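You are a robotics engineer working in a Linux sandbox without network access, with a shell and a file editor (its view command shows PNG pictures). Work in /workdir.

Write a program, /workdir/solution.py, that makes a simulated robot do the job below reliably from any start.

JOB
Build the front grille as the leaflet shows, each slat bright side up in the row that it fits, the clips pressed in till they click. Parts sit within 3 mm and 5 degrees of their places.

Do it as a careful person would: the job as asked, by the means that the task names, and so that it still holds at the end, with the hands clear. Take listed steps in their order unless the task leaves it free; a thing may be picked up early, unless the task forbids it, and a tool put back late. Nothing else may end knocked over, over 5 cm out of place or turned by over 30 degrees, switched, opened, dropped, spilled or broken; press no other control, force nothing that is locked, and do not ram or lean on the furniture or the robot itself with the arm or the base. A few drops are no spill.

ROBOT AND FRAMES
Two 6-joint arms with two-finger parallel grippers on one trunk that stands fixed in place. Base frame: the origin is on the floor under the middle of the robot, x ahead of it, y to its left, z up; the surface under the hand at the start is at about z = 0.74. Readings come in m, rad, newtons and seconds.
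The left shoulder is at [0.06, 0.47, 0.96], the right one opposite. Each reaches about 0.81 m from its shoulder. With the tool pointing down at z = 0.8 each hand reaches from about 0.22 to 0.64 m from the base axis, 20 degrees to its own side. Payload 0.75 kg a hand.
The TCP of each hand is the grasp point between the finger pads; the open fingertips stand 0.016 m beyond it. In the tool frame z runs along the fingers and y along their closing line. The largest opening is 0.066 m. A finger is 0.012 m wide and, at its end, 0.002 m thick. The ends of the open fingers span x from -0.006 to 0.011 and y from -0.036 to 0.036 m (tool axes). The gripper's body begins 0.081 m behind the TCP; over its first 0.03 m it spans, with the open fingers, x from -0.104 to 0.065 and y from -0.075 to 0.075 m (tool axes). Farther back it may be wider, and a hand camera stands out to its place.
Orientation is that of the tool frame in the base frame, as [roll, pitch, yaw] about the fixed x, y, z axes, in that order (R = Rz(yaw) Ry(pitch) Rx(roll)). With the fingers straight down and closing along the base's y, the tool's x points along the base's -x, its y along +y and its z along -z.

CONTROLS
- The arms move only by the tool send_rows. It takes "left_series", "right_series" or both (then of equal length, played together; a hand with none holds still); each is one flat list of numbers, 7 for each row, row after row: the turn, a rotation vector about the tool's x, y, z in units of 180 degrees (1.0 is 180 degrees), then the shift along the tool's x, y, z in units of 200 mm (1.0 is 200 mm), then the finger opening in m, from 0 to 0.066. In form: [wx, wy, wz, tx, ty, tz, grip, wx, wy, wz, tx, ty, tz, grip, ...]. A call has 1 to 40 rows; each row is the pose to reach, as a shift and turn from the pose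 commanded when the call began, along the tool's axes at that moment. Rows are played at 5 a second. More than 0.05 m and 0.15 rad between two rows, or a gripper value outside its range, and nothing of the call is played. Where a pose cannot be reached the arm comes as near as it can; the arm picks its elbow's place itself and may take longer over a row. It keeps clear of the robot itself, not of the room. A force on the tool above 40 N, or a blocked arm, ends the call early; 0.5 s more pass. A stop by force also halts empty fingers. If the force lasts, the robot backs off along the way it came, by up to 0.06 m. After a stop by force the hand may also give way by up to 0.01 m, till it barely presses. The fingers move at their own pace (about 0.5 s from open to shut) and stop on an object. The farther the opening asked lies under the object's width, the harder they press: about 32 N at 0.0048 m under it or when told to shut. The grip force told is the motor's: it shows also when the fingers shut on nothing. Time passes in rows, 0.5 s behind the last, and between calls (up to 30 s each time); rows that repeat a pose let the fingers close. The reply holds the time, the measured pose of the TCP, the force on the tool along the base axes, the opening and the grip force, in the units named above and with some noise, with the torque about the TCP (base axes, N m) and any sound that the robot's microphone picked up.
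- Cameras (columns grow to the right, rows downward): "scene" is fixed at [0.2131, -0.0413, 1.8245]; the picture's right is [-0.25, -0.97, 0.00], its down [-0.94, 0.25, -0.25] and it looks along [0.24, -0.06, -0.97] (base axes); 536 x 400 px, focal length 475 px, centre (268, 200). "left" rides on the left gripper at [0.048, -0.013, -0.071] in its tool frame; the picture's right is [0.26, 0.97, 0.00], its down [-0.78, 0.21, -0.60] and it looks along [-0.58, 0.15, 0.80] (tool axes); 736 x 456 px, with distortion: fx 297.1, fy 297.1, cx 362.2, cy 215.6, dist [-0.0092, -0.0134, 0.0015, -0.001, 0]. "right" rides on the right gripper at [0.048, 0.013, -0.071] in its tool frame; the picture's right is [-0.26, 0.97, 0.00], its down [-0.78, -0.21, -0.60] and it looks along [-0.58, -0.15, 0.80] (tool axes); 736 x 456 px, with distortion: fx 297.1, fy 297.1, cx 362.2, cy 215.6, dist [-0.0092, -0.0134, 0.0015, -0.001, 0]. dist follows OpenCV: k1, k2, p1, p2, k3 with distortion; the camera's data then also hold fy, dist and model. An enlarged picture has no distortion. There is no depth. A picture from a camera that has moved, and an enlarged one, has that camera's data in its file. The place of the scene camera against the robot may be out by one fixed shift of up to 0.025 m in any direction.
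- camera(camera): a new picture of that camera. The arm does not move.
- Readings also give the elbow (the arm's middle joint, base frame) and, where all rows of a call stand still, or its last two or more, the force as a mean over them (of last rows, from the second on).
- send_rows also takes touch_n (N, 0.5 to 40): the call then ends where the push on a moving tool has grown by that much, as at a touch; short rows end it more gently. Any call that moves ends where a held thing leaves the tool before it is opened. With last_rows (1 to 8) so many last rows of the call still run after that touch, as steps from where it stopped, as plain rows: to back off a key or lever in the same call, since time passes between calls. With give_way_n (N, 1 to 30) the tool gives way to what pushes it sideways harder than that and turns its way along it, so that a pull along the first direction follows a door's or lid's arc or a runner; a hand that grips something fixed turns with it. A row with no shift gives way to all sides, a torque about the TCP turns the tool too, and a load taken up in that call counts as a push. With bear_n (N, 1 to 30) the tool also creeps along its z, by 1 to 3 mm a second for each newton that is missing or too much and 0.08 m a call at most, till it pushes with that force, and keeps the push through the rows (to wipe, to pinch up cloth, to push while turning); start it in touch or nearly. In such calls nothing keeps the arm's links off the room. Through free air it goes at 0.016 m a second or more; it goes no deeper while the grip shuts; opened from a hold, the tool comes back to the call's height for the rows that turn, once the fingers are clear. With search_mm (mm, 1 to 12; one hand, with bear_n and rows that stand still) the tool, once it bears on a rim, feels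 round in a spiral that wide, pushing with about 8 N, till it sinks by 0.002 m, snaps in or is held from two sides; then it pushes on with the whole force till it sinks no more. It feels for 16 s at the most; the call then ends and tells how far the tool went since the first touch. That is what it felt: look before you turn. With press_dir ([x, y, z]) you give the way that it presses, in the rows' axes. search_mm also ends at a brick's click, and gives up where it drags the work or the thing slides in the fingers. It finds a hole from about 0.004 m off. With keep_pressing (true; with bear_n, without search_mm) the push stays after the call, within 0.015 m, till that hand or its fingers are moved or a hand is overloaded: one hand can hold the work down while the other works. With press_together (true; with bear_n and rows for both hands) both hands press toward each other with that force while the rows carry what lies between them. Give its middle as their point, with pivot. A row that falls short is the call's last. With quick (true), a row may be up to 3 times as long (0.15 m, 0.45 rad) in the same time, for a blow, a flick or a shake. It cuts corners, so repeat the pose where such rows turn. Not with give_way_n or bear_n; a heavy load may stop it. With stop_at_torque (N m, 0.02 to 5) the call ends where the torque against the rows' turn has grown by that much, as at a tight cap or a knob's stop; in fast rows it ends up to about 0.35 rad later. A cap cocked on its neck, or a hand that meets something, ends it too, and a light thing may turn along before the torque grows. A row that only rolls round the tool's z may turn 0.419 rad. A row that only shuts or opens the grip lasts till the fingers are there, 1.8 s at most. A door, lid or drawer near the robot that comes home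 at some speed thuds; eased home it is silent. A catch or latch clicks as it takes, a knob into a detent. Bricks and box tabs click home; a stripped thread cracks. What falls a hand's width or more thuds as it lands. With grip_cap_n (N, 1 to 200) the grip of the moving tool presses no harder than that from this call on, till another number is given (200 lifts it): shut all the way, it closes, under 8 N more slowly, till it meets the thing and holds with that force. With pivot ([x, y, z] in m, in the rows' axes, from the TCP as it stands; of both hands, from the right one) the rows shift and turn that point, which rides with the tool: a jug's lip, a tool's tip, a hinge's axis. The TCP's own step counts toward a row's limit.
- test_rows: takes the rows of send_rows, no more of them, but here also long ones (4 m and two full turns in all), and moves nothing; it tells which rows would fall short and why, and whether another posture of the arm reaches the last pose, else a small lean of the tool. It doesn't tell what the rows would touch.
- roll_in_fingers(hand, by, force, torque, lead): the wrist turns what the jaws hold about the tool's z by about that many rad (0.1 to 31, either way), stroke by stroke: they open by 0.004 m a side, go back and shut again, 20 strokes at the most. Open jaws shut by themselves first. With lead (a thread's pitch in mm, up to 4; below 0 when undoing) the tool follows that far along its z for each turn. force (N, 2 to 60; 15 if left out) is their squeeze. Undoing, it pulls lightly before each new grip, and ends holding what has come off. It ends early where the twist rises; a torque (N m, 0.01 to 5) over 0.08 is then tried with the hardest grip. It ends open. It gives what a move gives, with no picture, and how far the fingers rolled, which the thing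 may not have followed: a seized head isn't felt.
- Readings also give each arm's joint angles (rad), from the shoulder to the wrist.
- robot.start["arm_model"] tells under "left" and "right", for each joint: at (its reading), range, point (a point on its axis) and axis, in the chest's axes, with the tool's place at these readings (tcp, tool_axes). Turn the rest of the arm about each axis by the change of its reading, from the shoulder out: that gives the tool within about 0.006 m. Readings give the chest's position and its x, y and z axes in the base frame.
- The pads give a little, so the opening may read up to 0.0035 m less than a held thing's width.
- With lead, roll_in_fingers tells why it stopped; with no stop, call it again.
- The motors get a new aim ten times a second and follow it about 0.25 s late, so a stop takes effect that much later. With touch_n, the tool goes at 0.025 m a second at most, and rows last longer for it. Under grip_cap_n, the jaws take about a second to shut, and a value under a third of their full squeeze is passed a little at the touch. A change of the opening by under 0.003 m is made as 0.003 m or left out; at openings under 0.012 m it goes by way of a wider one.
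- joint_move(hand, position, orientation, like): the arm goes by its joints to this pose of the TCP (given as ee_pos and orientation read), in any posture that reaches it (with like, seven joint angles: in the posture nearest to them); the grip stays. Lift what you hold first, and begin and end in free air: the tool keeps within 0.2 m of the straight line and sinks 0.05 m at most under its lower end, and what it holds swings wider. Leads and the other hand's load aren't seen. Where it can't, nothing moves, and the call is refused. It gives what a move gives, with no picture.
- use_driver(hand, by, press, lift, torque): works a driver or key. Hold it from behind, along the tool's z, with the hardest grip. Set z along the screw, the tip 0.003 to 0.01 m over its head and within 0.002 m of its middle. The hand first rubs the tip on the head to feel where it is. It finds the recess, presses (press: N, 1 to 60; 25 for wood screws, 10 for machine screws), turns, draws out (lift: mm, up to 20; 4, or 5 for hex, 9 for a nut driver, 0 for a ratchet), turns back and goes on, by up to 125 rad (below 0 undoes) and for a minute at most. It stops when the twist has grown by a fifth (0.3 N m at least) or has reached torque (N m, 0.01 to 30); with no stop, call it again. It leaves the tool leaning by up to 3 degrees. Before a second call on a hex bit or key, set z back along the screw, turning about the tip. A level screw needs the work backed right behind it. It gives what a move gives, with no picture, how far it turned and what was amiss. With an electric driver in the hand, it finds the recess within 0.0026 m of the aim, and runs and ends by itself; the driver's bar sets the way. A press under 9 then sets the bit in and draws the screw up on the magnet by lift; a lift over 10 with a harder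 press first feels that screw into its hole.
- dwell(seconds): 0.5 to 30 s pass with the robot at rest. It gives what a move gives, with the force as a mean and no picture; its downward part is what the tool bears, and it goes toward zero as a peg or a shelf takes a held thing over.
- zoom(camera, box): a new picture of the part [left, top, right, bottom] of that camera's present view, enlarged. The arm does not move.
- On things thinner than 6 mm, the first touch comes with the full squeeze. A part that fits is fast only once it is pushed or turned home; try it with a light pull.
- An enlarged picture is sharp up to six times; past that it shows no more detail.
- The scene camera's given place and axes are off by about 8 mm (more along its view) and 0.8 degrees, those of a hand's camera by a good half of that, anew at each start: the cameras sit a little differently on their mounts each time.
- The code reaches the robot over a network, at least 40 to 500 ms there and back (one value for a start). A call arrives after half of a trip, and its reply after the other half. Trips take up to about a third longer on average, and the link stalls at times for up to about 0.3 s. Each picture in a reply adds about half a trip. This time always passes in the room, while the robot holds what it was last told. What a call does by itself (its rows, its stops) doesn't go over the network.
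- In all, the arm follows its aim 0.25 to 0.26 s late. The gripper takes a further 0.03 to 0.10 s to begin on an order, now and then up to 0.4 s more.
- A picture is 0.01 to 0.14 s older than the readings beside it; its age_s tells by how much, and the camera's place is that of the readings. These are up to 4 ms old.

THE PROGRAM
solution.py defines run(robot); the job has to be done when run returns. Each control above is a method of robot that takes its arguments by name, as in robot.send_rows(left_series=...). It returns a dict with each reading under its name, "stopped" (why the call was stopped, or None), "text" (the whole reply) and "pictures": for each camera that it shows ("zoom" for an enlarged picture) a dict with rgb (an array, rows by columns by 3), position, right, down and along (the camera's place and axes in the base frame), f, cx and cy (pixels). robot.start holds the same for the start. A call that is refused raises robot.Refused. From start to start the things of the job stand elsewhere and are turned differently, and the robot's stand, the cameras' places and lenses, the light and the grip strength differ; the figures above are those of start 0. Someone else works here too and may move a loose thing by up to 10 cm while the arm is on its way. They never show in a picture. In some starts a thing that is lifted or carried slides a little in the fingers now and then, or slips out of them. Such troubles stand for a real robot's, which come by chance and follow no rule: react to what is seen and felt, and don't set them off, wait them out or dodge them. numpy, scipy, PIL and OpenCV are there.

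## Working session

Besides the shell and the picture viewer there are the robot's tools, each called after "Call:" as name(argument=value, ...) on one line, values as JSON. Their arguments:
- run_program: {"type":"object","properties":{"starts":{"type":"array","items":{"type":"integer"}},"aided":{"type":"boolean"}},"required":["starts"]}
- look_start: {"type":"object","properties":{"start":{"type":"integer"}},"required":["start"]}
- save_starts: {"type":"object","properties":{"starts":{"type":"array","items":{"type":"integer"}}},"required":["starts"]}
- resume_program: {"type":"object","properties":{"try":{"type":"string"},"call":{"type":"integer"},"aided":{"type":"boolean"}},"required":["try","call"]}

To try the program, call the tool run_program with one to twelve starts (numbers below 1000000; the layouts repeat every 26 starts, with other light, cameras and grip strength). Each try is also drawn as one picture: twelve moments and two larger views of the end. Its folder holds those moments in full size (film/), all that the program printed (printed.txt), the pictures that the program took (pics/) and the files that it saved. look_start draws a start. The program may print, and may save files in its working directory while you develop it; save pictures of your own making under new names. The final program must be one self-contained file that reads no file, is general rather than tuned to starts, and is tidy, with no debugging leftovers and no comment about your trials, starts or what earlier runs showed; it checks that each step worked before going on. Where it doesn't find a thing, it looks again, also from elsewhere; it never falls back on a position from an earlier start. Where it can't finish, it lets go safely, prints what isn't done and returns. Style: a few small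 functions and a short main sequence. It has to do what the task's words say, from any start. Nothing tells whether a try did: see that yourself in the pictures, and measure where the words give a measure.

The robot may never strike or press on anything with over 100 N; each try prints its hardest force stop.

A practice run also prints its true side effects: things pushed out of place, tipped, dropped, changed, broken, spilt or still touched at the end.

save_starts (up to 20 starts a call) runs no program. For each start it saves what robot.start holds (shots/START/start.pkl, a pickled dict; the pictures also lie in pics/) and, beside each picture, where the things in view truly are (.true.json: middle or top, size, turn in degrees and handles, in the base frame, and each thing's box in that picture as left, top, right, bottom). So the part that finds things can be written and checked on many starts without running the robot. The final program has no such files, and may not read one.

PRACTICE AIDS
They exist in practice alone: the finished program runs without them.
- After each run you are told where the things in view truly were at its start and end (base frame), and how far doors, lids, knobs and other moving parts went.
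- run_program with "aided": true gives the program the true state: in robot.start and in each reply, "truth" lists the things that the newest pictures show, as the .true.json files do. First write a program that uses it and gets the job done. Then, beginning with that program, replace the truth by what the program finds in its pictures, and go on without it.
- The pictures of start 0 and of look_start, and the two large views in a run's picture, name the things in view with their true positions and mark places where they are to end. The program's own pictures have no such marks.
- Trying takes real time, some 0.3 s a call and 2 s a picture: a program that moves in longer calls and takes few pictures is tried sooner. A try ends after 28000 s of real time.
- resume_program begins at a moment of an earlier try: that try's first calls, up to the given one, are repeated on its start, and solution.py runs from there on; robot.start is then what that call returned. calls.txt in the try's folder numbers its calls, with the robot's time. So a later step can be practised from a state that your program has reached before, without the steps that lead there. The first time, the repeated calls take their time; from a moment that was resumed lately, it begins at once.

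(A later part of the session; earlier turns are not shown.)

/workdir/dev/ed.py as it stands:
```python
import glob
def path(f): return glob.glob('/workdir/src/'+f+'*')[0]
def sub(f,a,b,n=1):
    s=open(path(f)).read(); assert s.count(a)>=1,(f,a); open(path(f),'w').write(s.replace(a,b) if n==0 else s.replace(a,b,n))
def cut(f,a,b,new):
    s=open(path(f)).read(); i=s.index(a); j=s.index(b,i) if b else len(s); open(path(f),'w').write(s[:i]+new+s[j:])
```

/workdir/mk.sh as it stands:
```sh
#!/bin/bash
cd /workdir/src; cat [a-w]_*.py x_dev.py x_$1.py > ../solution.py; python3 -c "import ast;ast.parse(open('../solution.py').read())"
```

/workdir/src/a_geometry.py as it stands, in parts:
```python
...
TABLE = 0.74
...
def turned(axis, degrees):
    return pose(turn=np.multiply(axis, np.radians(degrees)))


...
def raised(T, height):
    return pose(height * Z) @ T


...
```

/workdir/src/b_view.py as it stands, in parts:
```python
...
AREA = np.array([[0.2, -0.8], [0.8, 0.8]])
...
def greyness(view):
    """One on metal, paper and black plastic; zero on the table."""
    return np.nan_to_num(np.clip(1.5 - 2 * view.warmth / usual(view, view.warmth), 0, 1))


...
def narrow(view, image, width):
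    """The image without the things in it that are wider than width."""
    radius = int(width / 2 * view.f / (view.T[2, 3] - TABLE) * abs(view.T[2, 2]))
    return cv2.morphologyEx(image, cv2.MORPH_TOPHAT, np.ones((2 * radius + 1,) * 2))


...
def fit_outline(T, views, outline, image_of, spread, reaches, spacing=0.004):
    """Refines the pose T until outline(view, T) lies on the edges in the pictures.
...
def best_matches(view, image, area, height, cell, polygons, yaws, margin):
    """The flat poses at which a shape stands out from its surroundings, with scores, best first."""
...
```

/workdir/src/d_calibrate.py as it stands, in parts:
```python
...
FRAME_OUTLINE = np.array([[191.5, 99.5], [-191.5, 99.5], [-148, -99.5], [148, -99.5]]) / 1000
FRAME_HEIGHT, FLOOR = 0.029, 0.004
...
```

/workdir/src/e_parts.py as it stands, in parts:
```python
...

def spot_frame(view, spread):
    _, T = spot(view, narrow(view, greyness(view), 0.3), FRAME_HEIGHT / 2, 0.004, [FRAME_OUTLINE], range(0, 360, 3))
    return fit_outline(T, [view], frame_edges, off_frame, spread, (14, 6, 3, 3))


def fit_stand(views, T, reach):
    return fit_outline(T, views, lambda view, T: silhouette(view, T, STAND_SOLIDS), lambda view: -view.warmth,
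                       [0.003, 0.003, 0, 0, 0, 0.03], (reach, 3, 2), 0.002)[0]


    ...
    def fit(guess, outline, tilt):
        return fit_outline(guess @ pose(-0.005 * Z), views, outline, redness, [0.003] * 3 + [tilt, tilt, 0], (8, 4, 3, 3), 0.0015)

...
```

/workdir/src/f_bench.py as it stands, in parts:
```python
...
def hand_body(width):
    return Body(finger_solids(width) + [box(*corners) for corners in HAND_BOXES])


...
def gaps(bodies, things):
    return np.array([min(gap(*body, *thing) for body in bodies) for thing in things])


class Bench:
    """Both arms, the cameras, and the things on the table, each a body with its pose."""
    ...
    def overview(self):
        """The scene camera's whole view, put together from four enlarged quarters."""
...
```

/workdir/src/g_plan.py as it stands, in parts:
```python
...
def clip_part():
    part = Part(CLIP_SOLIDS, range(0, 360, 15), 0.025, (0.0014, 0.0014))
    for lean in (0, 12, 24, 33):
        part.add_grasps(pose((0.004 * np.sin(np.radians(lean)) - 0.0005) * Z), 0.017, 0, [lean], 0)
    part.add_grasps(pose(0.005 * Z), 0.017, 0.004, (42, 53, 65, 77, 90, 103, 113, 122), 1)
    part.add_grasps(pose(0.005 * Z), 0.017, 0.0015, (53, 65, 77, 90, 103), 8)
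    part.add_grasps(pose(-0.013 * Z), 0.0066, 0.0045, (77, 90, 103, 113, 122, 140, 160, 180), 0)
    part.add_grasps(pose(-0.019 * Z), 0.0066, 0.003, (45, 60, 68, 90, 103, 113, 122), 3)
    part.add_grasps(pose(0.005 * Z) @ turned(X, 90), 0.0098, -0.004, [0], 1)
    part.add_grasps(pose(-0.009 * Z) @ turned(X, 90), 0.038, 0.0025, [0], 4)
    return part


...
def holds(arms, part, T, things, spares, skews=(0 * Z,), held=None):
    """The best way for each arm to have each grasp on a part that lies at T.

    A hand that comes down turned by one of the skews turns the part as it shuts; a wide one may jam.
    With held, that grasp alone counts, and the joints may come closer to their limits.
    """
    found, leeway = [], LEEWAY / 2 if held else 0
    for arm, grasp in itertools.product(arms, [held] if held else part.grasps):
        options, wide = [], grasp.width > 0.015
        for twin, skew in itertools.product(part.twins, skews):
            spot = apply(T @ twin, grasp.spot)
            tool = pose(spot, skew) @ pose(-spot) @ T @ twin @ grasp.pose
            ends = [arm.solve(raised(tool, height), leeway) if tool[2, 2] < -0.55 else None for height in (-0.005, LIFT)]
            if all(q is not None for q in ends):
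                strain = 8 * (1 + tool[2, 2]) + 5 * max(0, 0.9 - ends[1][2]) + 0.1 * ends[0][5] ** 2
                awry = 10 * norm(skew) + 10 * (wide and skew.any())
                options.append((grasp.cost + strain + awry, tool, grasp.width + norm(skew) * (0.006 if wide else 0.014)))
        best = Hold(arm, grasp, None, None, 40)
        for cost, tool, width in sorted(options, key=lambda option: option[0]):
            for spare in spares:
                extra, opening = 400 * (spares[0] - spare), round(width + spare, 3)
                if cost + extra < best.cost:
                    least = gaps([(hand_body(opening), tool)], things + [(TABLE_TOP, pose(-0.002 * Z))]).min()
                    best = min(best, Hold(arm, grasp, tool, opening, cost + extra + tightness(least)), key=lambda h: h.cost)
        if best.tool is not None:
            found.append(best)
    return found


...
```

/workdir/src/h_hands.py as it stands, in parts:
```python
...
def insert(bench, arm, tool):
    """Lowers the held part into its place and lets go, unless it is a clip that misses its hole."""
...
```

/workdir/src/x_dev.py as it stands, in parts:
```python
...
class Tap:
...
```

View /workdir/tmp/m.png

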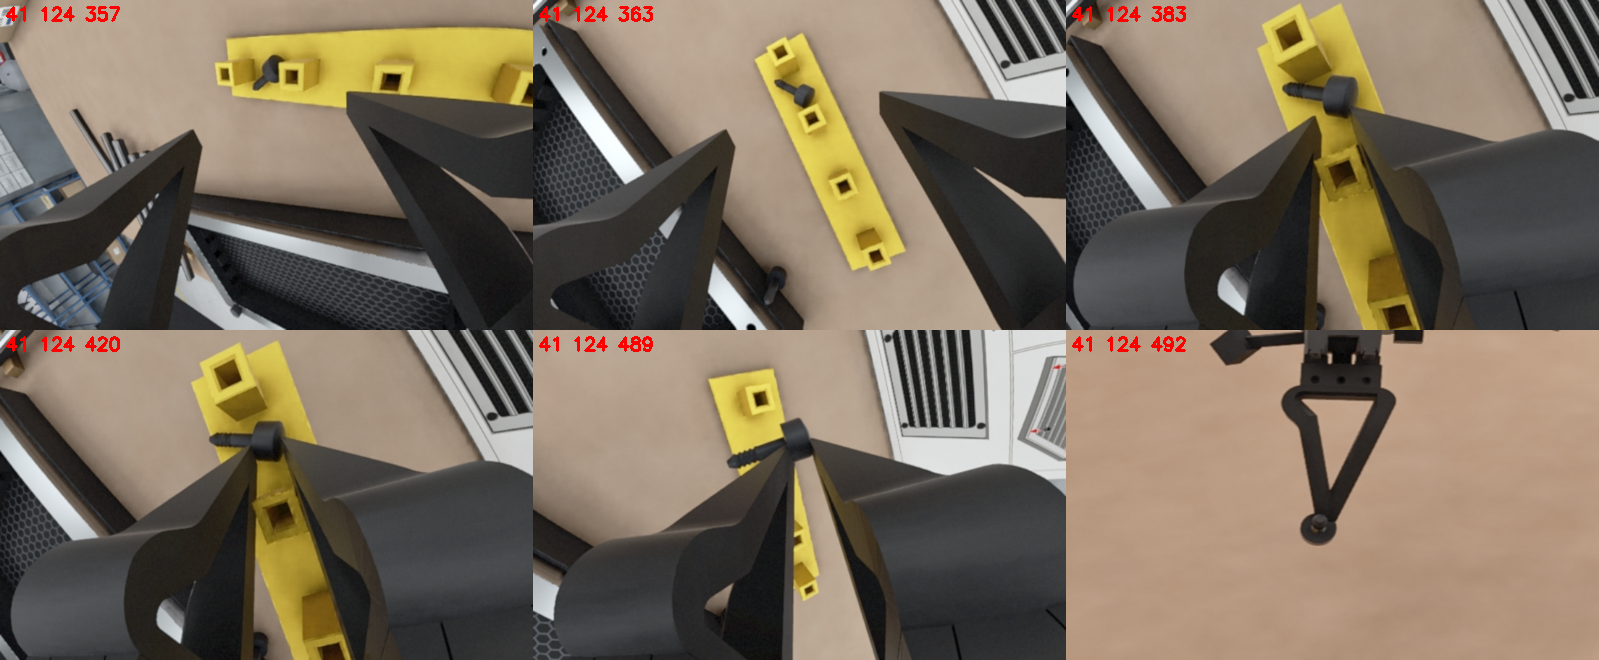

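```bash
cd /workdir && cat dev/real.py dev/m18.py dev/m19.py dev/m17.py
```

```text
from lib import *
def allthings(s):
    out=[]
    for k in range(s%26,160,26):
        for f in glob.glob(f'/workdir/shots/{k}/pics/*.true.json'):
            for x in json.load(open(f))['things']:
                if not any(y['name']==x['name'] and norm(np.subtract(y['centre'],x['centre']))<0.008 for y in out): out.append(x)
    return out
def layout(s):
    t=allthings(s); get=lambda n:[x for x in t if n in x['name']]
    b=Bench.__new__(Bench); b.arms=[Arm(Fake(s),side) for side in ('left','right')]
    flat=lambda x:pose([*x['centre'][:2],TABLE])@turned(Z,x['yaw'])
    b.frame=flat(get('frame')[0]); b.things={}
    if get('stand'): b.things['stand']=Body(STAND_SOLIDS),flat(get('stand')[0])
    if get('leaflet'):
        L=get('leaflet')[0]; b.things['leaflet']=Body([LEAFLET_SOLID]),flat(L)@turned(Z,90)@pose(-0.0965*X)
    clips=[]
    for c in get('push clip'):
        if c['tilt']>45: clips.append(pose(c['centre'])@turned(Z,c['yaw'])@turned(Y,-c['tilt'])@pose(0.008*Z))
        else: clips.append(pose(c['centre'])@pose(0.008*Z))
    b.grille=[prism(FRAME_OUTLINE,0,0.029),prism(SURROUND_OUTER,0,0.036)]
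    for a in b.arms: a.goal=a.q=a.parked
    return b,clips
from real import *
part=clip_part(); res={}
for s in range(int(sys.argv[1]),26,2):
    b,clips=layout(s); res[s]=[]
    for T in clips:
        if T[2,2]>0.9: res[s].append((T,None)); continue
        fx=[(Body(b.grille),b.frame),*b.things.values(),(PLATFORM,np.eye(4))]+[(part.body,S) for S in clips if S is not T and S[2,2]<0.9]
        skews = [0.25 * (yaw * Z + tilt * T[:3, 1]) for yaw in range(-3, 4) for tilt in (-1, 0, 1)] if abs(T[2,2])<0.9 else [0*Z]
        takes=holds(b.arms,part,T,fx,[0.012,0.007],skews)
        res[s].append((T,min((h.cost for h in takes),default=99)))
pickle.dump(res,open('hard%s.pkl'%sys.argv[1],'wb'))
from real import *
res={**pickle.load(open('hard0.pkl','rb')),**pickle.load(open('hard1.pkl','rb'))}
def poly(im,P,col,fill=True):
    u=np.int32((np.c_[0.2-P[:,1],0.72-P[:,0]]+[0,0])*1000*0.8*16); h=cv2.convexHull(u)
    cv2.fillConvexPoly(im,h,col,cv2.LINE_AA,4)
ims=[]
for s in range(26):
    b,clips=layout(s); im=np.full((200,400,3),235,np.uint8)
    poly(im,apply(b.frame,prism(FRAME_OUTLINE,0,0)),(120,120,120))
    if 'leaflet' in b.things: poly(im,apply(b.things['leaflet'][1],LEAFLET_SOLID),(255,220,220))
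    for k,S in enumerate(STAND_SOLIDS): poly(im,apply(b.things['stand'][1],S),(0,220,240) if k==0 else (0,140,170))
    for T,c in res[s]:
        col=(0,0,0) if c is None else (0,130,0) if c<8 else (0,0,230)
        for S in CLIP_SOLIDS: poly(im,apply(T,S),col)
        if c is not None: cv2.putText(im,'%.0f'%c+('d' if T[2,2]<-0.9 else ''),(int((0.2-T[1,3])*800)-8,int((0.72-T[0,3])*800)-25),0,0.45,col,1)
    cv2.line(im,(160,0),(160,8),(0,0,0)); cv2.line(im,(0,96),(8,96),(0,0,0))
    cv2.putText(im,'%d (%d)'%(s,len(clips)),(3,15),0,0.5,(0,0,0),1); im[-1]=0; im[:,-1]=0; ims.append(im)
while len(ims)%4: ims.append(ims[0]*0)
cv2.imwrite('/workdir/tmp/m.png',np.vstack([np.hstack(ims[i:i+4]) for i in range(0,len(ims),4)]))
import glob,re,numpy as np
# outcome of every clip take by kind and cost
rows=[]
for f in sorted(glob.glob('/workdir/runs/03[5-7]_start*/log.txt')):
    L=[l.replace('[',' ').replace(']',' ').replace(';',' ').split() for l in open(f)]; clip=False
    for i,w in enumerate(L):
        if len(w)<3: continue
        if w[1]=='=====': clip=w[2]=='clip'; first=None
        if w[1]=='clip' and len(w)==10 and float(w[3])>0.35 and float(w[2])+float(w[3])>1.2 and first is None: first=w
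        if clip and w[1]=='plan' and w[9]!='None':
            res='?'
            for x in L[i+1:i+14]:
                if x[1]=='TROUBLE': res=' '.join(x[3:6]); break
                if x[1]=='held': res='ok'; break
            miss=[x for x in L[i+1:i+10] if x[1]=='miss']
            rows.append((tuple(w[4:8]),float(w[8][1:]),w[9],res,len(miss),f.split('/')[3],w[0],(first or ['?']*10)[4:7],(first or ['?']*10)[9]))
for r in sorted(rows,key=lambda r:r[1]):
    if r[1]>5 or r[3]!='ok': print(' '.join(r[0]),*r[1:7],' '.join(r[7]),r[8])
print(len(rows),sum(r[1]<=5 for r in rows))
```

```bash
cd /workdir && python3 - <<'E'
import sys; sys.path.insert(0,'dev')
from ed import *
sub('g_','least = gaps([(hand_body(opening), tool)], things','least = gaps([(hand_body(width), tool) for width in (opening, grasp.width)], things')
E
cd dev && (python3 m18.py 0 & python3 m18.py 1; wait) && python3 m19.py; python3 m17.py
```

```text
-4.1 0. -11.2 113 0.3 0.019 clip is askew 0 036_start51 544 ? ? ? ?
0. 0. 3. 11 0.6 0.029 stand came up 0 036_start30 152 587.3 -156.6 33.2 1.
0. 0. 4. 24 0.7 0.029 stand came up 0 035_start27 144 573.6 -101.3 33.5 1.
0. 0. 4. 24 0.7 0.029 fingers did not 0 035_start27 252 574.2 -102.1 33.5 1.
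0. 0. 4. 24 1.2 0.029 stand came up 0 036_start38 229 650.6 -147. 33.6 1.
0. 0. 4.7 33 1.3 0.029 fingers did not 0 036_start44 153 582.7 -45. 33.4 1.
0. 0. 4.7 33 1.3 0.029 fingers did not 0 036_start44 283 561.3 63.7 33.6 1.
0. 0. 4.7 33 1.7 0.029 fingers did not 0 035_start32 146 606.9 -48.1 33.6 1.
0. 0. 4.7 33 2.3 0.029 fingers did not 0 035_start32 366 604.8 284.1 8.7 0.25
0. 0. 3. 11 2.6 0.029 fingers did not 0 035_start27 281 574.2 -102.1 33.5 1.
-0. -4. 5. 90 2.7 0.022 fingers did not 1 037_start49 1213 629.2 -149.8 9. 0.03
0. 0. 4. 24 2.8 0.029 fingers did not 0 036_start44 178 582.8 -45.2 33.3 1.
-0. -4. 5. 90 3.0 0.022 fingers did not 0 036_start27 308 583.8 -65. 13.8 0.23
0. 0. 4.7 33 3.2 0.029 fingers did not 0 035_start32 392 605. 283.9 8.4 0.26
0. 0. 4. 24 4.8 0.029 fingers did not 0 035_start32 418 604.8 283.9 8.9 0.25
-0. -4. 5. 90 5.1 0.025 ok 1 037_start48 616 580.3 96.6 8.4 0.26
-3.2 0. 2.6 52 5.3 0.029 ok 0 036_start46 270 590.9 -216.2 14.3 0.23
-2.7 0. 2. 41 5.5 0.029 ok 1 037_start43 603 625.7 81.9 8.7 0.25
-4.4 0. -14. 77 6.7 0.019 ok 3 037_start37 603 638.3 -273.1 13.6 0.23
0. 2.5 -9. 90 7.2 0.05 ok 0 035_start36 423 624. 50.2 13.4 0.23
-4.5 0. -13. 89 8.0 0.019 fingers did not 0 035_start27 538 556. -63.9 13.4 0.22
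-0. -4. 5. 90 8.5 0.027 clip is askew 0 036_start44 387 553.1 97.8 13.5 0.26
0. 0. 4.7 32 11.3 0.024 ok 0 036_start32 453 570. -221.1 8.8 0.25
0. 0. 5.2 32 13.2 0.029 fingers did not 3 037_start39 553 602. 37.4 13.5 0.25
-3.2 0. 2.6 52 14.2 0.029 ok 1 037_start37 875 612.3 -188.2 13.8 0.18
0. 2.5 -9. 90 14.9 0.05 ok 0 035_start26 340 575.7 -230.6 13.9 0.26
0. 2.5 -9. 90 14.9 0.05 fingers did not 0 035_start27 457 578.3 -59.4 13.4 0.2
0. 0. 5.2 32 14.9 0.031 fingers did not 3 037_start39 517 595.3 40.9 13.9 0.19
-0. -4. 5. 90 15.5 0.03 clip is askew 1 037_start51 431 599.7 32. 13.8 0.21
0. 2.5 -9. 90 16.0 0.045 fingers did not 0 035_start27 498 569.6 -60.3 13.5 0.2
0. 2.5 -9. 90 16.4 0.05 fingers did not 0 035_start30 215 609. -126.8 13.6 0.24
2.5 0. -17.4 122 16.7 0.022 ok 0 036_start42 460 601.8 -29. 8.2 0.22
0. 2.5 -9. 90 17.6 0.05 fingers did not 0 035_start30 244 609.1 -126.7 13.4 0.23
0. 0. 4.7 32 18.1 0.032 clip is askew 0 036_start46 231 625.5 -128.6 14.3 0.24
0. 0. 5.2 32 18.3 0.032 fingers did not 3 037_start29 564 607. 31. 9. 0.26
-0. -4. 5. 90 18.9 0.025 fingers did not 0 036_start38 421 580.8 -24.4 14.2 0.23
-0. -4. 5. 90 19.1 0.028 ok 0 036_start32 350 584.1 31.1 8.5 0.02
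4.4 0. -14. 77 19.3 0.026 fingers did not 0 036_start38 451 581.6 -23.5 13.8 0.25
-3.2 0. 2.6 52 20.5 0.026 clip is askew 0 035_start32 333 583.1 28.6 8.5 0.01
2.8 0. -17.8 113 20.9 0.014 fingers did not 0 035_start30 273 609. -127. 14.1 0.24
0. 0. 4.7 33 21.0 0.031 ok 0 036_start51 229 600.2 32.5 14.4 0.19
2.8 0. -17.8 113 22.6 0.014 fingers did not 0 035_start30 299 610.9 -125.9 13.4 0.25
2.9 0. -18.3 103 25.5 0.019 fingers did not 0 035_start44 292 580.3 28.6 13. 0.2
0. 0. 4.7 32 25.7 0.034 clip is askew 0 036_start38 476 595.7 -13.2 13.7 0.25
2.9 0. -18.3 103 28.5 0.019 fingers did not 0 035_start44 319 590.1 33.4 13.2 0.23
4. 0. 5. 90 31.4 0.031 clip is askew 0 035_start27 573 553.3 -67. 14.1 0.23
0. 2.5 -9. 90 31.4 0.057 fingers did not 0 035_start44 347 599.7 39.6 13.6 0.24
3. 0. -19. 90 37.4 0.018 fingers did not 0 035_start44 376 600.8 38.8 13.6 0.25
109 76
```

View /workdir/tmp/m.png

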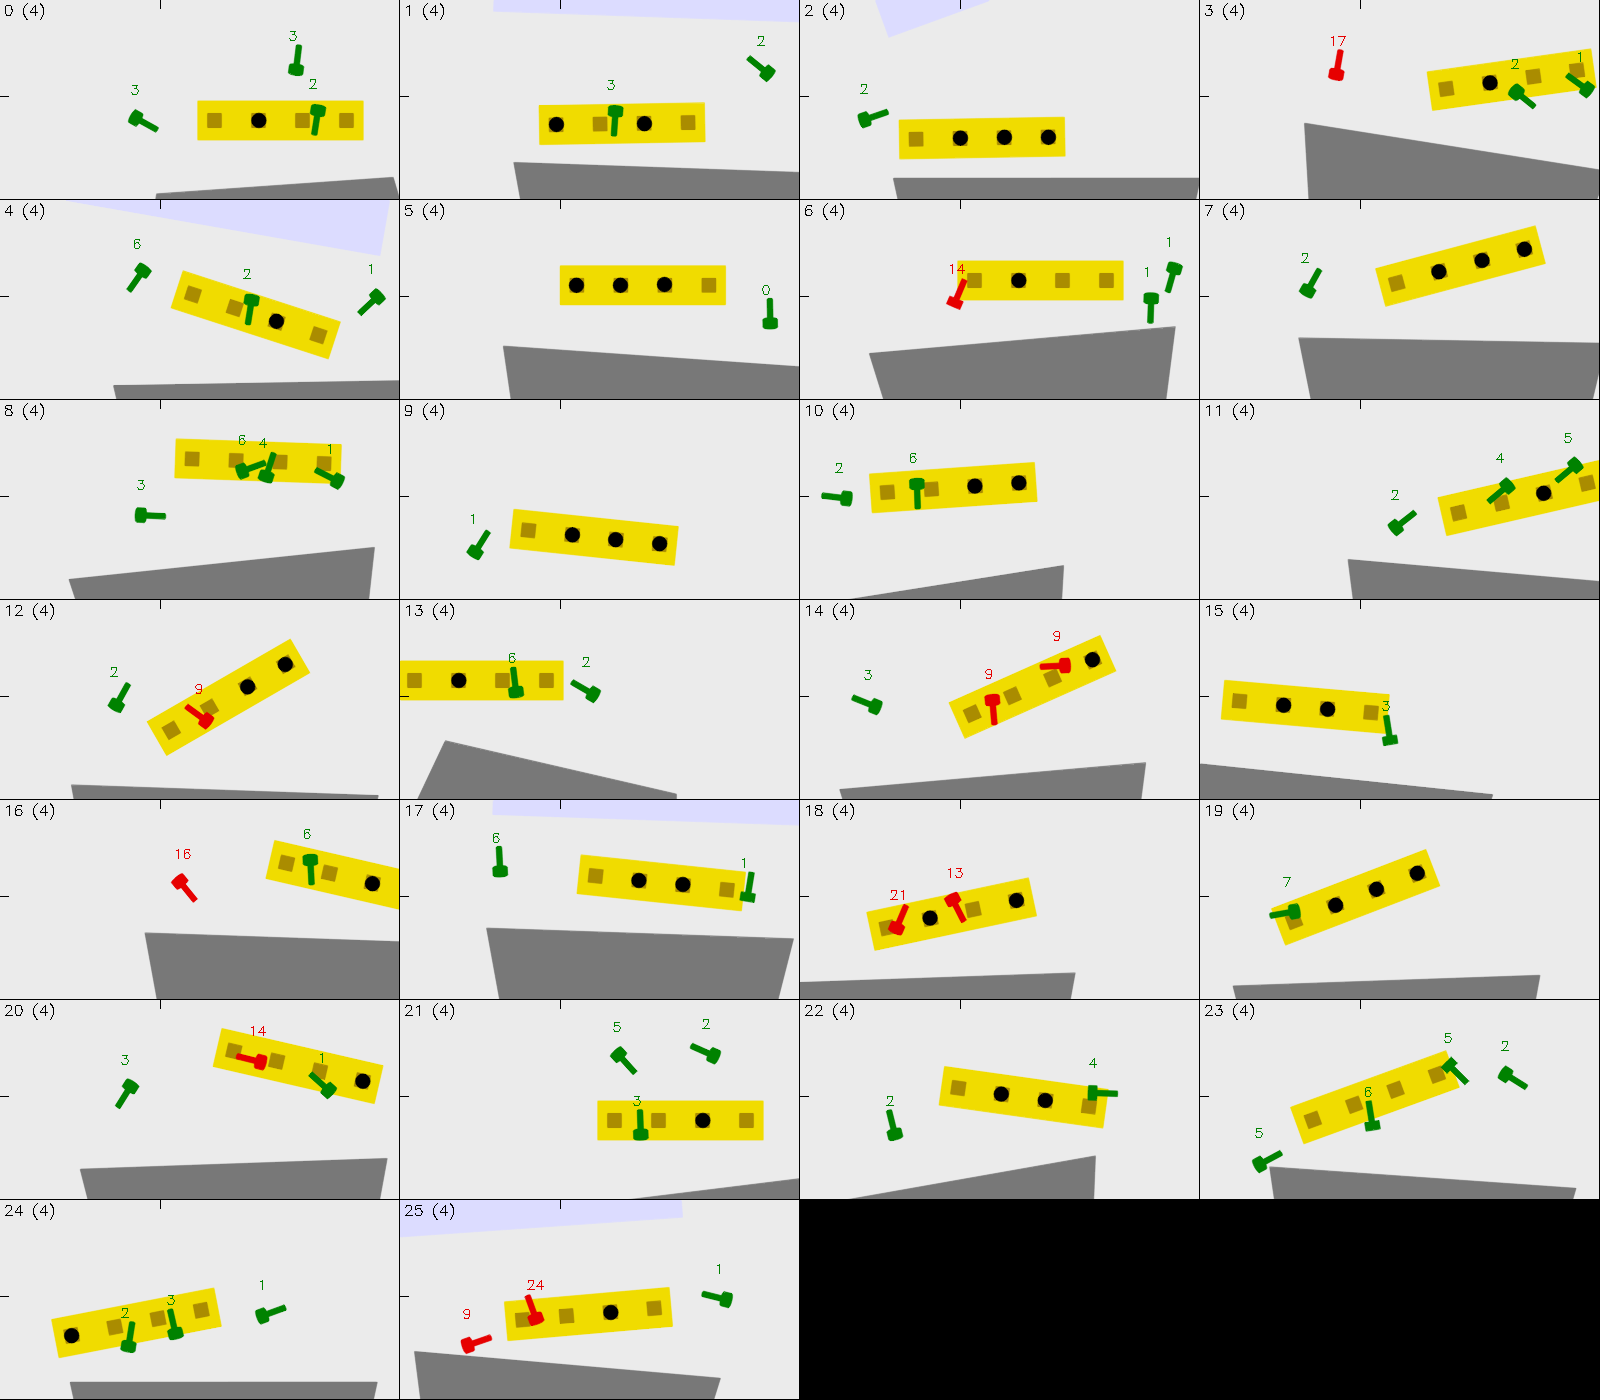

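```bash
cd /workdir && cat > dev/m21.py <<'E'
import glob,re,sys,collections
# every clip hold: kind, measured tip, and whether the clip was lost before the next hold
stat=collections.defaultdict(list)
for f in sorted(glob.glob('/workdir/runs/0%s_start*/log.txt'%sys.argv[1])):
    L=[l.replace('[',' ').replace(']',' ').replace(';',' ').split() for l in open(f)]; clip=False
    for i,w in enumerate(L):
        if len(w)<3: continue
        if w[1]=='=====': clip=w[2]=='clip'
        if clip and w[1]=='closed' and float(w[3])>3:
            res='ok'; tip=''
            for x in L[i+1:]:
                if len(x)<2: continue
                if x[1] in('closed','=====','press'): break
                if x[1]=='plan' and not tip: tip=' '.join(x[4:8])
                if x[1]=='TROUBLE':
                    t=' '.join(x); res='LOST' if 'left the tool' in t or 'slipped' in t else ' '.join(x[3:6]); break
            stat[w[4]].append((res,w[3],tip,f.split('/')[3],w[0]))
for k,v in stat.items():
    print(k,collections.Counter(x[0] for x in v))
    for x in v:
        if x[0]=='LOST' or k=='9.8': print('   ',*x)
E
python3 dev/m21.py '[34][15-7]'
```

```text
17.0 Counter({'ok': 75, 'clip is askew': 5, 'stand came up': 3, 'LOST': 2, 'clip is not': 1})
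    LOST 16.3 -0.6 -0. 6.4 29 037_start49 991
    LOST 16.3 0.2 -0. 7. 23 037_start51 407
38.0 Counter({'ok': 2, 'fingers did not': 2})
6.6 Counter({'ok': 11, 'clip is askew': 1})
9.8 Counter({'ok': 8, 'LOST': 3, 'stand came up': 3, 'clip is askew': 2})
    ok 9.1 2.6 -3.3 5. 90 036_start27 442
    ok 9.5 0.5 4.1 5. 90 036_start30 296
    ok 9.2 -1.9 -4.9 5. 90 036_start30 403
    ok 9.5 0.6 -4.3 5. 90 036_start32 248
    ok 9.0 -1. 6.6 5. 90 036_start32 368
    clip is askew 15.8  036_start44 404
    ok 9.4 4. -1.7 5. 90 037_start48 531
    ok 8.6 1.5 -6.1 5. 90 037_start48 626
    LOST 9.4 6.2 -1. 5. 90 037_start49 899
    ok 9.4 0.2 -4.8 5. 90 037_start49 1340
    clip is askew 14.1  037_start51 442
    LOST 8.8  041_start124 234
    stand came up 15.3  041_start124 381
    stand came up 12.9  041_start124 418
    stand came up 13.3  041_start124 450
    LOST 8.8 -3. 5.7 5. 90 041_start124 487
```

```bash
cd /workdir && python3 - <<'E'
import sys; sys.path.insert(0,'dev')
from ed import *
sub('g_','0.0098, -0.004, [0], 1)','0.0098, -0.002, [0], 3)')
cut('e_','def spot_frame','def fit_stand','''def spot_frame(view, spread):
    """The frame's pose and the share of its outline that is borne out, for the best of the likely blots."""
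    blots = best_matches(view, narrow(view, greyness(view), 0.3), AREA, TABLE + FRAME_HEIGHT / 2, 0.004,
                         [FRAME_OUTLINE], range(0, 360, 3), 0.012)
    guesses = [raised(T, -FRAME_HEIGHT / 2) @ turned(Z, spin) for _, T in itertools.islice(blots, 3) for spin in (0, 180)]
    return max((fit_outline(T, [view], frame_edges, off_frame, spread, (14, 6, 3, 3)) for T in guesses), key=lambda fit: fit[1])


''')
E
cat > src/x_scene.py <<'E'
def run(robot):
    robot = Tap(robot); bench = Bench(robot)
    bench.overview()
    pickle.dump(dict(truth=robot.start['truth'] + robot.truth, scene=bench.scene_pose), open('out.pkl', 'wb'))
E
./mk.sh scene; grep -n "gaps(\[(hand_body(width)" src/g_plan.py
```

```text
86:                    least = gaps([(hand_body(width), tool) for width in (opening, grasp.width)], things + [(TABLE_TOP, pose(-0.002 * Z))]).min()
```

Call:
run_program(starts=[107,109,111,112,135,140,145,151,154], aided=true)

```text
start 107: the program ran to its end; ended at 8 s after 6 calls; force stops 0; side effects: none; picture: runs/042_start107/film.png
truly, at the start (base frame, m): grille frame middle [0.438, -0.104, 0.755], turned -99.0 degrees; shortest grille slat middle [0.49, 0.185, 0.76], turned 0.0 degrees; short grille slat middle [0.489, 0.404, 0.748], turned 26.0 degrees; medium grille slat middle [0.49, 0.145, 0.76], turned 0.0 degrees; long grille slat middle [0.49, 0.225, 0.76], turned 0.0 degrees; longest grille slat middle [0.49, 0.265, 0.76], turned 0.0 degrees; grille surround middle [0.575, -0.546, 0.747], turned -11.0 degrees; push clip middle [0.64, 0.028, 0.747], turned -10.0 degrees; push clip middle [0.598, -0.204, 0.75], turned -129.0 degrees; push clip middle [0.616, -0.273, 0.752], turned 54.0 degrees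; clip stand middle [0.621, -0.189, 0.757], turned -82.0 degrees; slat rest middle [0.49, 0.225, 0.746], turned 0.0 degrees
truly, at the end (base frame, m): grille frame middle [0.438, -0.104, 0.755], turned -99.0 degrees; shortest grille slat middle [0.49, 0.185, 0.76], turned 0.0 degrees; short grille slat middle [0.489, 0.404, 0.748], turned 26.0 degrees; medium grille slat middle [0.49, 0.145, 0.76], turned 0.0 degrees; long grille slat middle [0.49, 0.225, 0.76], turned 0.0 degrees; longest grille slat middle [0.49, 0.265, 0.76], turned 0.0 degrees; grille surround middle [0.575, -0.546, 0.747], turned -11.0 degrees; push clip middle [0.64, 0.028, 0.747], turned -10.0 degrees; push clip middle [0.598, -0.204, 0.75], turned -129.0 degrees; push clip middle [0.616, -0.273, 0.752], turned 54.0 degrees

start 109: the program ran to its end; ended at 7 s after 6 calls; force stops 0; side effects: none; picture: runs/042_start109/film.png
truly, at the start (base frame, m): grille frame middle [0.425, -0.113, 0.755], turned -94.0 degrees; shortest grille slat middle [0.416, 0.201, 0.76], turned -9.0 degrees; short grille slat middle [0.434, 0.32, 0.76], turned -9.0 degrees; medium grille slat middle [0.41, 0.161, 0.76], turned -9.0 degrees; long grille slat middle [0.422, 0.241, 0.76], turned -9.0 degrees; longest grille slat middle [0.428, 0.28, 0.76], turned -9.0 degrees; grille surround middle [0.499, -0.449, 0.747], turned 180.0 degrees; push clip middle [0.614, -0.075, 0.766], turned -90.0 degrees; push clip middle [0.615, -0.13, 0.766], turned -90.0 degrees; push clip middle [0.579, -0.262, 0.747], turned 1.0 degrees; slat rest middle [0.422, 0.241, 0.746], turned -9.0 degrees; clip stand middle [0.614, -0.102, 0.757], turned -90.0 degrees
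truly, at the end (base frame, m): grille frame middle [0.425, -0.113, 0.755], turned -94.0 degrees; shortest grille slat middle [0.416, 0.201, 0.76], turned -9.0 degrees; short grille slat middle [0.434, 0.32, 0.76], turned -9.0 degrees; medium grille slat middle [0.41, 0.161, 0.76], turned -9.0 degrees; long grille slat middle [0.422, 0.241, 0.76], turned -9.0 degrees; longest grille slat middle [0.428, 0.28, 0.76], turned -9.0 degrees; grille surround middle [0.499, -0.449, 0.747], turned 180.0 degrees; push clip middle [0.614, -0.02, 0.766], turned -90.0 degrees; push clip middle [0.614, -0.075, 0.766], turned -90.0 degrees; push clip middle [0.615, -0.13, 0.766], turned -90.0 degrees; push clip middle [0.579, -0.262, 0.747], turned 1.0 degrees

start 111: the program ran to its end; ended at 7 s after 6 calls; force stops 0; side effects: none; picture: runs/042_start111/film.png
truly, at the start (base frame, m): grille frame middle [0.445, -0.113, 0.755], turned -91.0 degrees; shortest grille slat middle [0.491, 0.236, 0.76], turned 11.0 degrees; short grille slat middle [0.449, 0.445, 0.755], turned -31.0 degrees; medium grille slat middle [0.499, 0.197, 0.76], turned 11.0 degrees; long grille slat middle [0.483, 0.275, 0.76], turned 11.0 degrees; longest grille slat middle [0.475, 0.315, 0.76], turned 11.0 degrees; grille surround middle [0.593, -0.46, 0.747], turned -170.0 degrees; push clip middle [0.618, 0.06, 0.747], turned -29.0 degrees; push clip middle [0.631, -0.098, 0.766], turned -75.0 degrees; push clip middle [0.645, -0.152, 0.766], turned -75.0 degrees; push clip middle [0.659, -0.205, 0.766], turned -75.0 degrees; slat rest middle [0.483, 0.275, 0.746], turned 11.0 degrees; clip stand middle [0.638, -0.125, 0.757], turned -75.0 degrees
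truly, at the end (base frame, m): grille frame middle [0.445, -0.113, 0.755], turned -91.0 degrees; shortest grille slat middle [0.491, 0.236, 0.76], turned 11.0 degrees; short grille slat middle [0.449, 0.445, 0.755], turned -31.0 degrees; medium grille slat middle [0.499, 0.197, 0.76], turned 11.0 degrees; long grille slat middle [0.483, 0.275, 0.76], turned 11.0 degrees; longest grille slat middle [0.475, 0.315, 0.76], turned 11.0 degrees; grille surround middle [0.593, -0.46, 0.747], turned -170.0 degrees; push clip middle [0.618, 0.06, 0.747], turned -29.0 degrees; push clip middle [0.631, -0.098, 0.766], turned -75.0 degrees; push clip middle [0.645, -0.152, 0.766], turned -75.0 degrees; push clip middle [0.659, -0.205, 0.766], turned -75.0 degrees

start 112: the program ran to its end; ended at 8 s after 6 calls; force stops 0; side effects: none; picture: runs/042_start112/film.png
truly, at the start (base frame, m): grille frame middle [0.417, -0.087, 0.755], turned -84.0 degrees; shortest grille slat middle [0.522, 0.175, 0.76], turned 178.0 degrees; short grille slat middle [0.47, 0.396, 0.748], turned -27.0 degrees; medium grille slat middle [0.441, 0.151, 0.76], turned -1.0 degrees; long grille slat middle [0.442, 0.231, 0.76], turned -1.0 degrees; longest grille slat middle [0.442, 0.271, 0.76], turned -1.0 degrees; grille surround middle [0.648, -0.423, 0.747], turned 0.0 degrees; push clip middle [0.576, 0.012, 0.747], turned -93.0 degrees; push clip middle [0.636, -0.114, 0.752], turned -70.0 degrees; push clip middle [0.637, -0.136, 0.752], turned -18.0 degrees; push clip middle [0.625, -0.21, 0.752], turned 63.0 degrees; slat rest middle [0.442, 0.231, 0.746], turned -1.0 degrees
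truly, at the end (base frame, m): grille frame middle [0.417, -0.087, 0.755], turned -84.0 degrees; shortest grille slat middle [0.522, 0.175, 0.76], turned 178.0 degrees; short grille slat middle [0.47, 0.396, 0.748], turned -27.0 degrees; medium grille slat middle [0.441, 0.151, 0.76], turned -1.0 degrees; long grille slat middle [0.442, 0.231, 0.76], turned -1.0 degrees; longest grille slat middle [0.442, 0.271, 0.76], turned -1.0 degrees; grille surround middle [0.648, -0.423, 0.747], turned 0.0 degrees; push clip middle [0.576, 0.012, 0.747], turned -93.0 degrees; push clip middle [0.636, -0.114, 0.752], turned -70.0 degrees; push clip middle [0.637, -0.136, 0.752], turned -18.0 degrees; push clip middle [0.625, -0.21, 0.752], turned 63.0 degrees

start 135: the program ran to its end; ended at 9 s after 6 calls; force stops 0; side effects: none; picture: runs/042_start135/film.png
truly, at the start (base frame, m): grille frame middle [0.425, -0.113, 0.755], turned -94.0 degrees; shortest grille slat middle [0.416, 0.201, 0.76], turned -9.0 degrees; short grille slat middle [0.434, 0.32, 0.76], turned -9.0 degrees; medium grille slat middle [0.41, 0.161, 0.76], turned -9.0 degrees; long grille slat middle [0.422, 0.241, 0.76], turned -9.0 degrees; longest grille slat middle [0.428, 0.28, 0.76], turned -9.0 degrees; grille surround middle [0.499, -0.449, 0.747], turned 180.0 degrees; push clip middle [0.614, -0.02, 0.766], turned -90.0 degrees; push clip middle [0.614, -0.075, 0.766], turned -90.0 degrees; push clip middle [0.615, -0.13, 0.766], turned -90.0 degrees; push clip middle [0.579, -0.262, 0.747], turned 1.0 degrees; slat rest middle [0.422, 0.241, 0.746], turned -9.0 degrees; clip stand middle [0.614, -0.103, 0.757], turned -90.0 degrees
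truly, at the end (base frame, m): grille frame middle [0.425, -0.113, 0.755], turned -94.0 degrees; shortest grille slat middle [0.416, 0.201, 0.76], turned -9.0 degrees; short grille slat middle [0.434, 0.32, 0.76], turned -9.0 degrees; medium grille slat middle [0.41, 0.161, 0.76], turned -9.0 degrees; long grille slat middle [0.422, 0.241, 0.76], turned -9.0 degrees; longest grille slat middle [0.428, 0.28, 0.76], turned -9.0 degrees; grille surround middle [0.499, -0.449, 0.747], turned 180.0 degrees; push clip middle [0.614, -0.02, 0.766], turned -90.0 degrees; push clip middle [0.614, -0.075, 0.766], turned -90.0 degrees; push clip middle [0.615, -0.13, 0.766], turned -90.0 degrees; push clip middle [0.579, -0.262, 0.747], turned 1.0 degrees

start 140: the program ran to its end; ended at 7 s after 6 calls; force stops 0; side effects: none; picture: runs/042_start140/film.png
truly, at the start (base frame, m): grille frame middle [0.385, 0.045, 0.755], turned -81.0 degrees; shortest grille slat middle [0.477, 0.347, 0.76], turned -6.0 degrees; short grille slat middle [0.43, 0.524, 0.748], turned 2.0 degrees; medium grille slat middle [0.473, 0.308, 0.76], turned -6.0 degrees; long grille slat middle [0.481, 0.387, 0.76], turned -6.0 degrees; longest grille slat middle [0.485, 0.427, 0.76], turned -6.0 degrees; grille surround middle [0.476, -0.414, 0.747], turned 11.0 degrees; push clip middle [0.599, 0.155, 0.747], turned 83.0 degrees; push clip middle [0.613, -0.018, 0.766], turned -86.0 degrees; push clip middle [0.617, -0.073, 0.766], turned -86.0 degrees; slat rest middle [0.481, 0.387, 0.746], turned -6.0 degrees; clip stand middle [0.611, 0.009, 0.757], turned -86.0 degrees
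truly, at the end (base frame, m): grille frame middle [0.385, 0.045, 0.755], turned -81.0 degrees; shortest grille slat middle [0.477, 0.347, 0.76], turned -6.0 degrees; short grille slat middle [0.43, 0.524, 0.748], turned 2.0 degrees; medium grille slat middle [0.473, 0.308, 0.76], turned -6.0 degrees; long grille slat middle [0.481, 0.387, 0.76], turned -6.0 degrees; longest grille slat middle [0.485, 0.427, 0.76], turned -6.0 degrees; grille surround middle [0.476, -0.414, 0.747], turned 11.0 degrees; push clip middle [0.599, 0.155, 0.747], turned 83.0 degrees; push clip middle [0.617, -0.073, 0.766], turned -86.0 degrees

start 145: the program ran to its end; ended at 8 s after 6 calls; force stops 0; side effects: none; picture: runs/042_start145/film.png
truly, at the start (base frame, m): grille frame middle [0.398, 0.036, 0.755], turned -96.0 degrees; shortest grille slat middle [0.504, 0.347, 0.76], turned -8.0 degrees; short grille slat middle [0.555, 0.499, 0.755], turned 7.0 degrees; medium grille slat middle [0.499, 0.307, 0.76], turned -8.0 degrees; long grille slat middle [0.51, 0.387, 0.76], turned -8.0 degrees; longest grille slat middle [0.515, 0.426, 0.76], turned -8.0 degrees; grille surround middle [0.492, -0.413, 0.747], turned -47.0 degrees; push clip middle [0.587, 0.217, 0.747], turned 15.0 degrees; push clip middle [0.589, 0.096, 0.766], turned -95.0 degrees; push clip middle [0.558, -0.036, 0.749], turned 9.0 degrees; clip stand middle [0.587, 0.069, 0.757], turned -95.0 degrees; slat rest middle [0.51, 0.387, 0.746], turned -8.0 degrees
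truly, at the end (base frame, m): grille frame middle [0.398, 0.036, 0.755], turned -96.0 degrees; shortest grille slat middle [0.504, 0.347, 0.76], turned -8.0 degrees; short grille slat middle [0.555, 0.499, 0.755], turned 7.0 degrees; medium grille slat middle [0.499, 0.307, 0.76], turned -8.0 degrees; long grille slat middle [0.51, 0.387, 0.76], turned -8.0 degrees; longest grille slat middle [0.515, 0.426, 0.76], turned -8.0 degrees; grille surround middle [0.492, -0.413, 0.747], turned -47.0 degrees; push clip middle [0.587, 0.217, 0.747], turned 15.0 degrees; push clip middle [0.589, 0.096, 0.766], turned -95.0 degrees; push clip middle [0.558, -0.036, 0.749], turned 9.0 degrees

start 151: the program ran to its end; ended at 10 s after 6 calls; force stops 0; side effects: none; picture: runs/042_start151/film.png
truly, at the start (base frame, m): grille frame middle [0.377, -0.139, 0.755], turned -83.0 degrees; shortest grille slat middle [0.454, 0.148, 0.76], turned -3.0 degrees; short grille slat middle [0.432, 0.315, 0.748], turned 178.0 degrees; medium grille slat middle [0.452, 0.108, 0.76], turned -3.0 degrees; long grille slat middle [0.456, 0.188, 0.76], turned -3.0 degrees; longest grille slat middle [0.459, 0.228, 0.76], turned -3.0 degrees; grille surround middle [0.521, -0.567, 0.747], turned 92.0 degrees; push clip middle [0.643, -0.081, 0.747], turned -138.0 degrees; push clip middle [0.565, -0.1, 0.752], turned 2.0 degrees; push clip middle [0.57, -0.178, 0.766], turned -90.0 degrees; push clip middle [0.656, -0.18, 0.747], turned 66.0 degrees; clip stand middle [0.57, -0.15, 0.757], turned -90.0 degrees; slat rest middle [0.456, 0.188, 0.746], turned -3.0 degrees
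truly, at the end (base frame, m): grille frame middle [0.377, -0.139, 0.755], turned -83.0 degrees; shortest grille slat middle [0.454, 0.148, 0.76], turned -3.0 degrees; short grille slat middle [0.432, 0.315, 0.748], turned 178.0 degrees; medium grille slat middle [0.452, 0.108, 0.76], turned -3.0 degrees; long grille slat middle [0.456, 0.188, 0.76], turned -3.0 degrees; longest grille slat middle [0.459, 0.228, 0.76], turned -3.0 degrees; grille surround middle [0.521, -0.567, 0.747], turned 92.0 degrees; push clip middle [0.643, -0.081, 0.747], turned -138.0 degrees; push clip middle [0.565, -0.1, 0.752], turned 2.0 degrees; push clip middle [0.57, -0.178, 0.766], turned -90.0 degrees; push clip middle [0.656, -0.18, 0.747], turned 66.0 degrees

start 154: the program ran to its end; ended at 8 s after 6 calls; force stops 0; side effects: none; picture: runs/042_start154/film.png
truly, at the start (base frame, m): grille frame middle [0.393, -0.078, 0.755], turned -90.0 degrees; shortest grille slat middle [0.424, 0.223, 0.76], turned -8.0 degrees; short grille slat middle [0.441, 0.342, 0.76], turned -8.0 degrees; medium grille slat middle [0.418, 0.183, 0.76], turned -8.0 degrees; long grille slat middle [0.43, 0.262, 0.76], turned -8.0 degrees; longest grille slat middle [0.469, 0.285, 0.76], turned 173.0 degrees; grille surround middle [0.616, -0.414, 0.747], turned 172.0 degrees; push clip middle [0.551, 0.111, 0.766], turned -79.0 degrees; push clip middle [0.55, 0.038, 0.752], turned -9.0 degrees; push clip middle [0.566, -0.016, 0.752], turned 13.0 degrees; push clip middle [0.58, -0.139, 0.747], turned -70.0 degrees; slat rest middle [0.43, 0.262, 0.746], turned -8.0 degrees; clip stand middle [0.567, 0.03, 0.757], turned -79.0 degrees
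truly, at the end (base frame, m): grille frame middle [0.393, -0.078, 0.755], turned -90.0 degrees; shortest grille slat middle [0.424, 0.223, 0.76], turned -8.0 degrees; short grille slat middle [0.441, 0.342, 0.76], turned -8.0 degrees; medium grille slat middle [0.418, 0.183, 0.76], turned -8.0 degrees; long grille slat middle [0.43, 0.262, 0.76], turned -8.0 degrees; longest grille slat middle [0.469, 0.285, 0.76], turned 173.0 degrees; grille surround middle [0.616, -0.414, 0.747], turned 172.0 degrees; push clip middle [0.551, 0.111, 0.766], turned -79.0 degrees; push clip middle [0.55, 0.038, 0.752], turned -9.0 degrees; push clip middle [0.566, -0.016, 0.752], turned 13.0 degrees; push clip middle [0.58, -0.139, 0.747], turned -70.0 degrees
```

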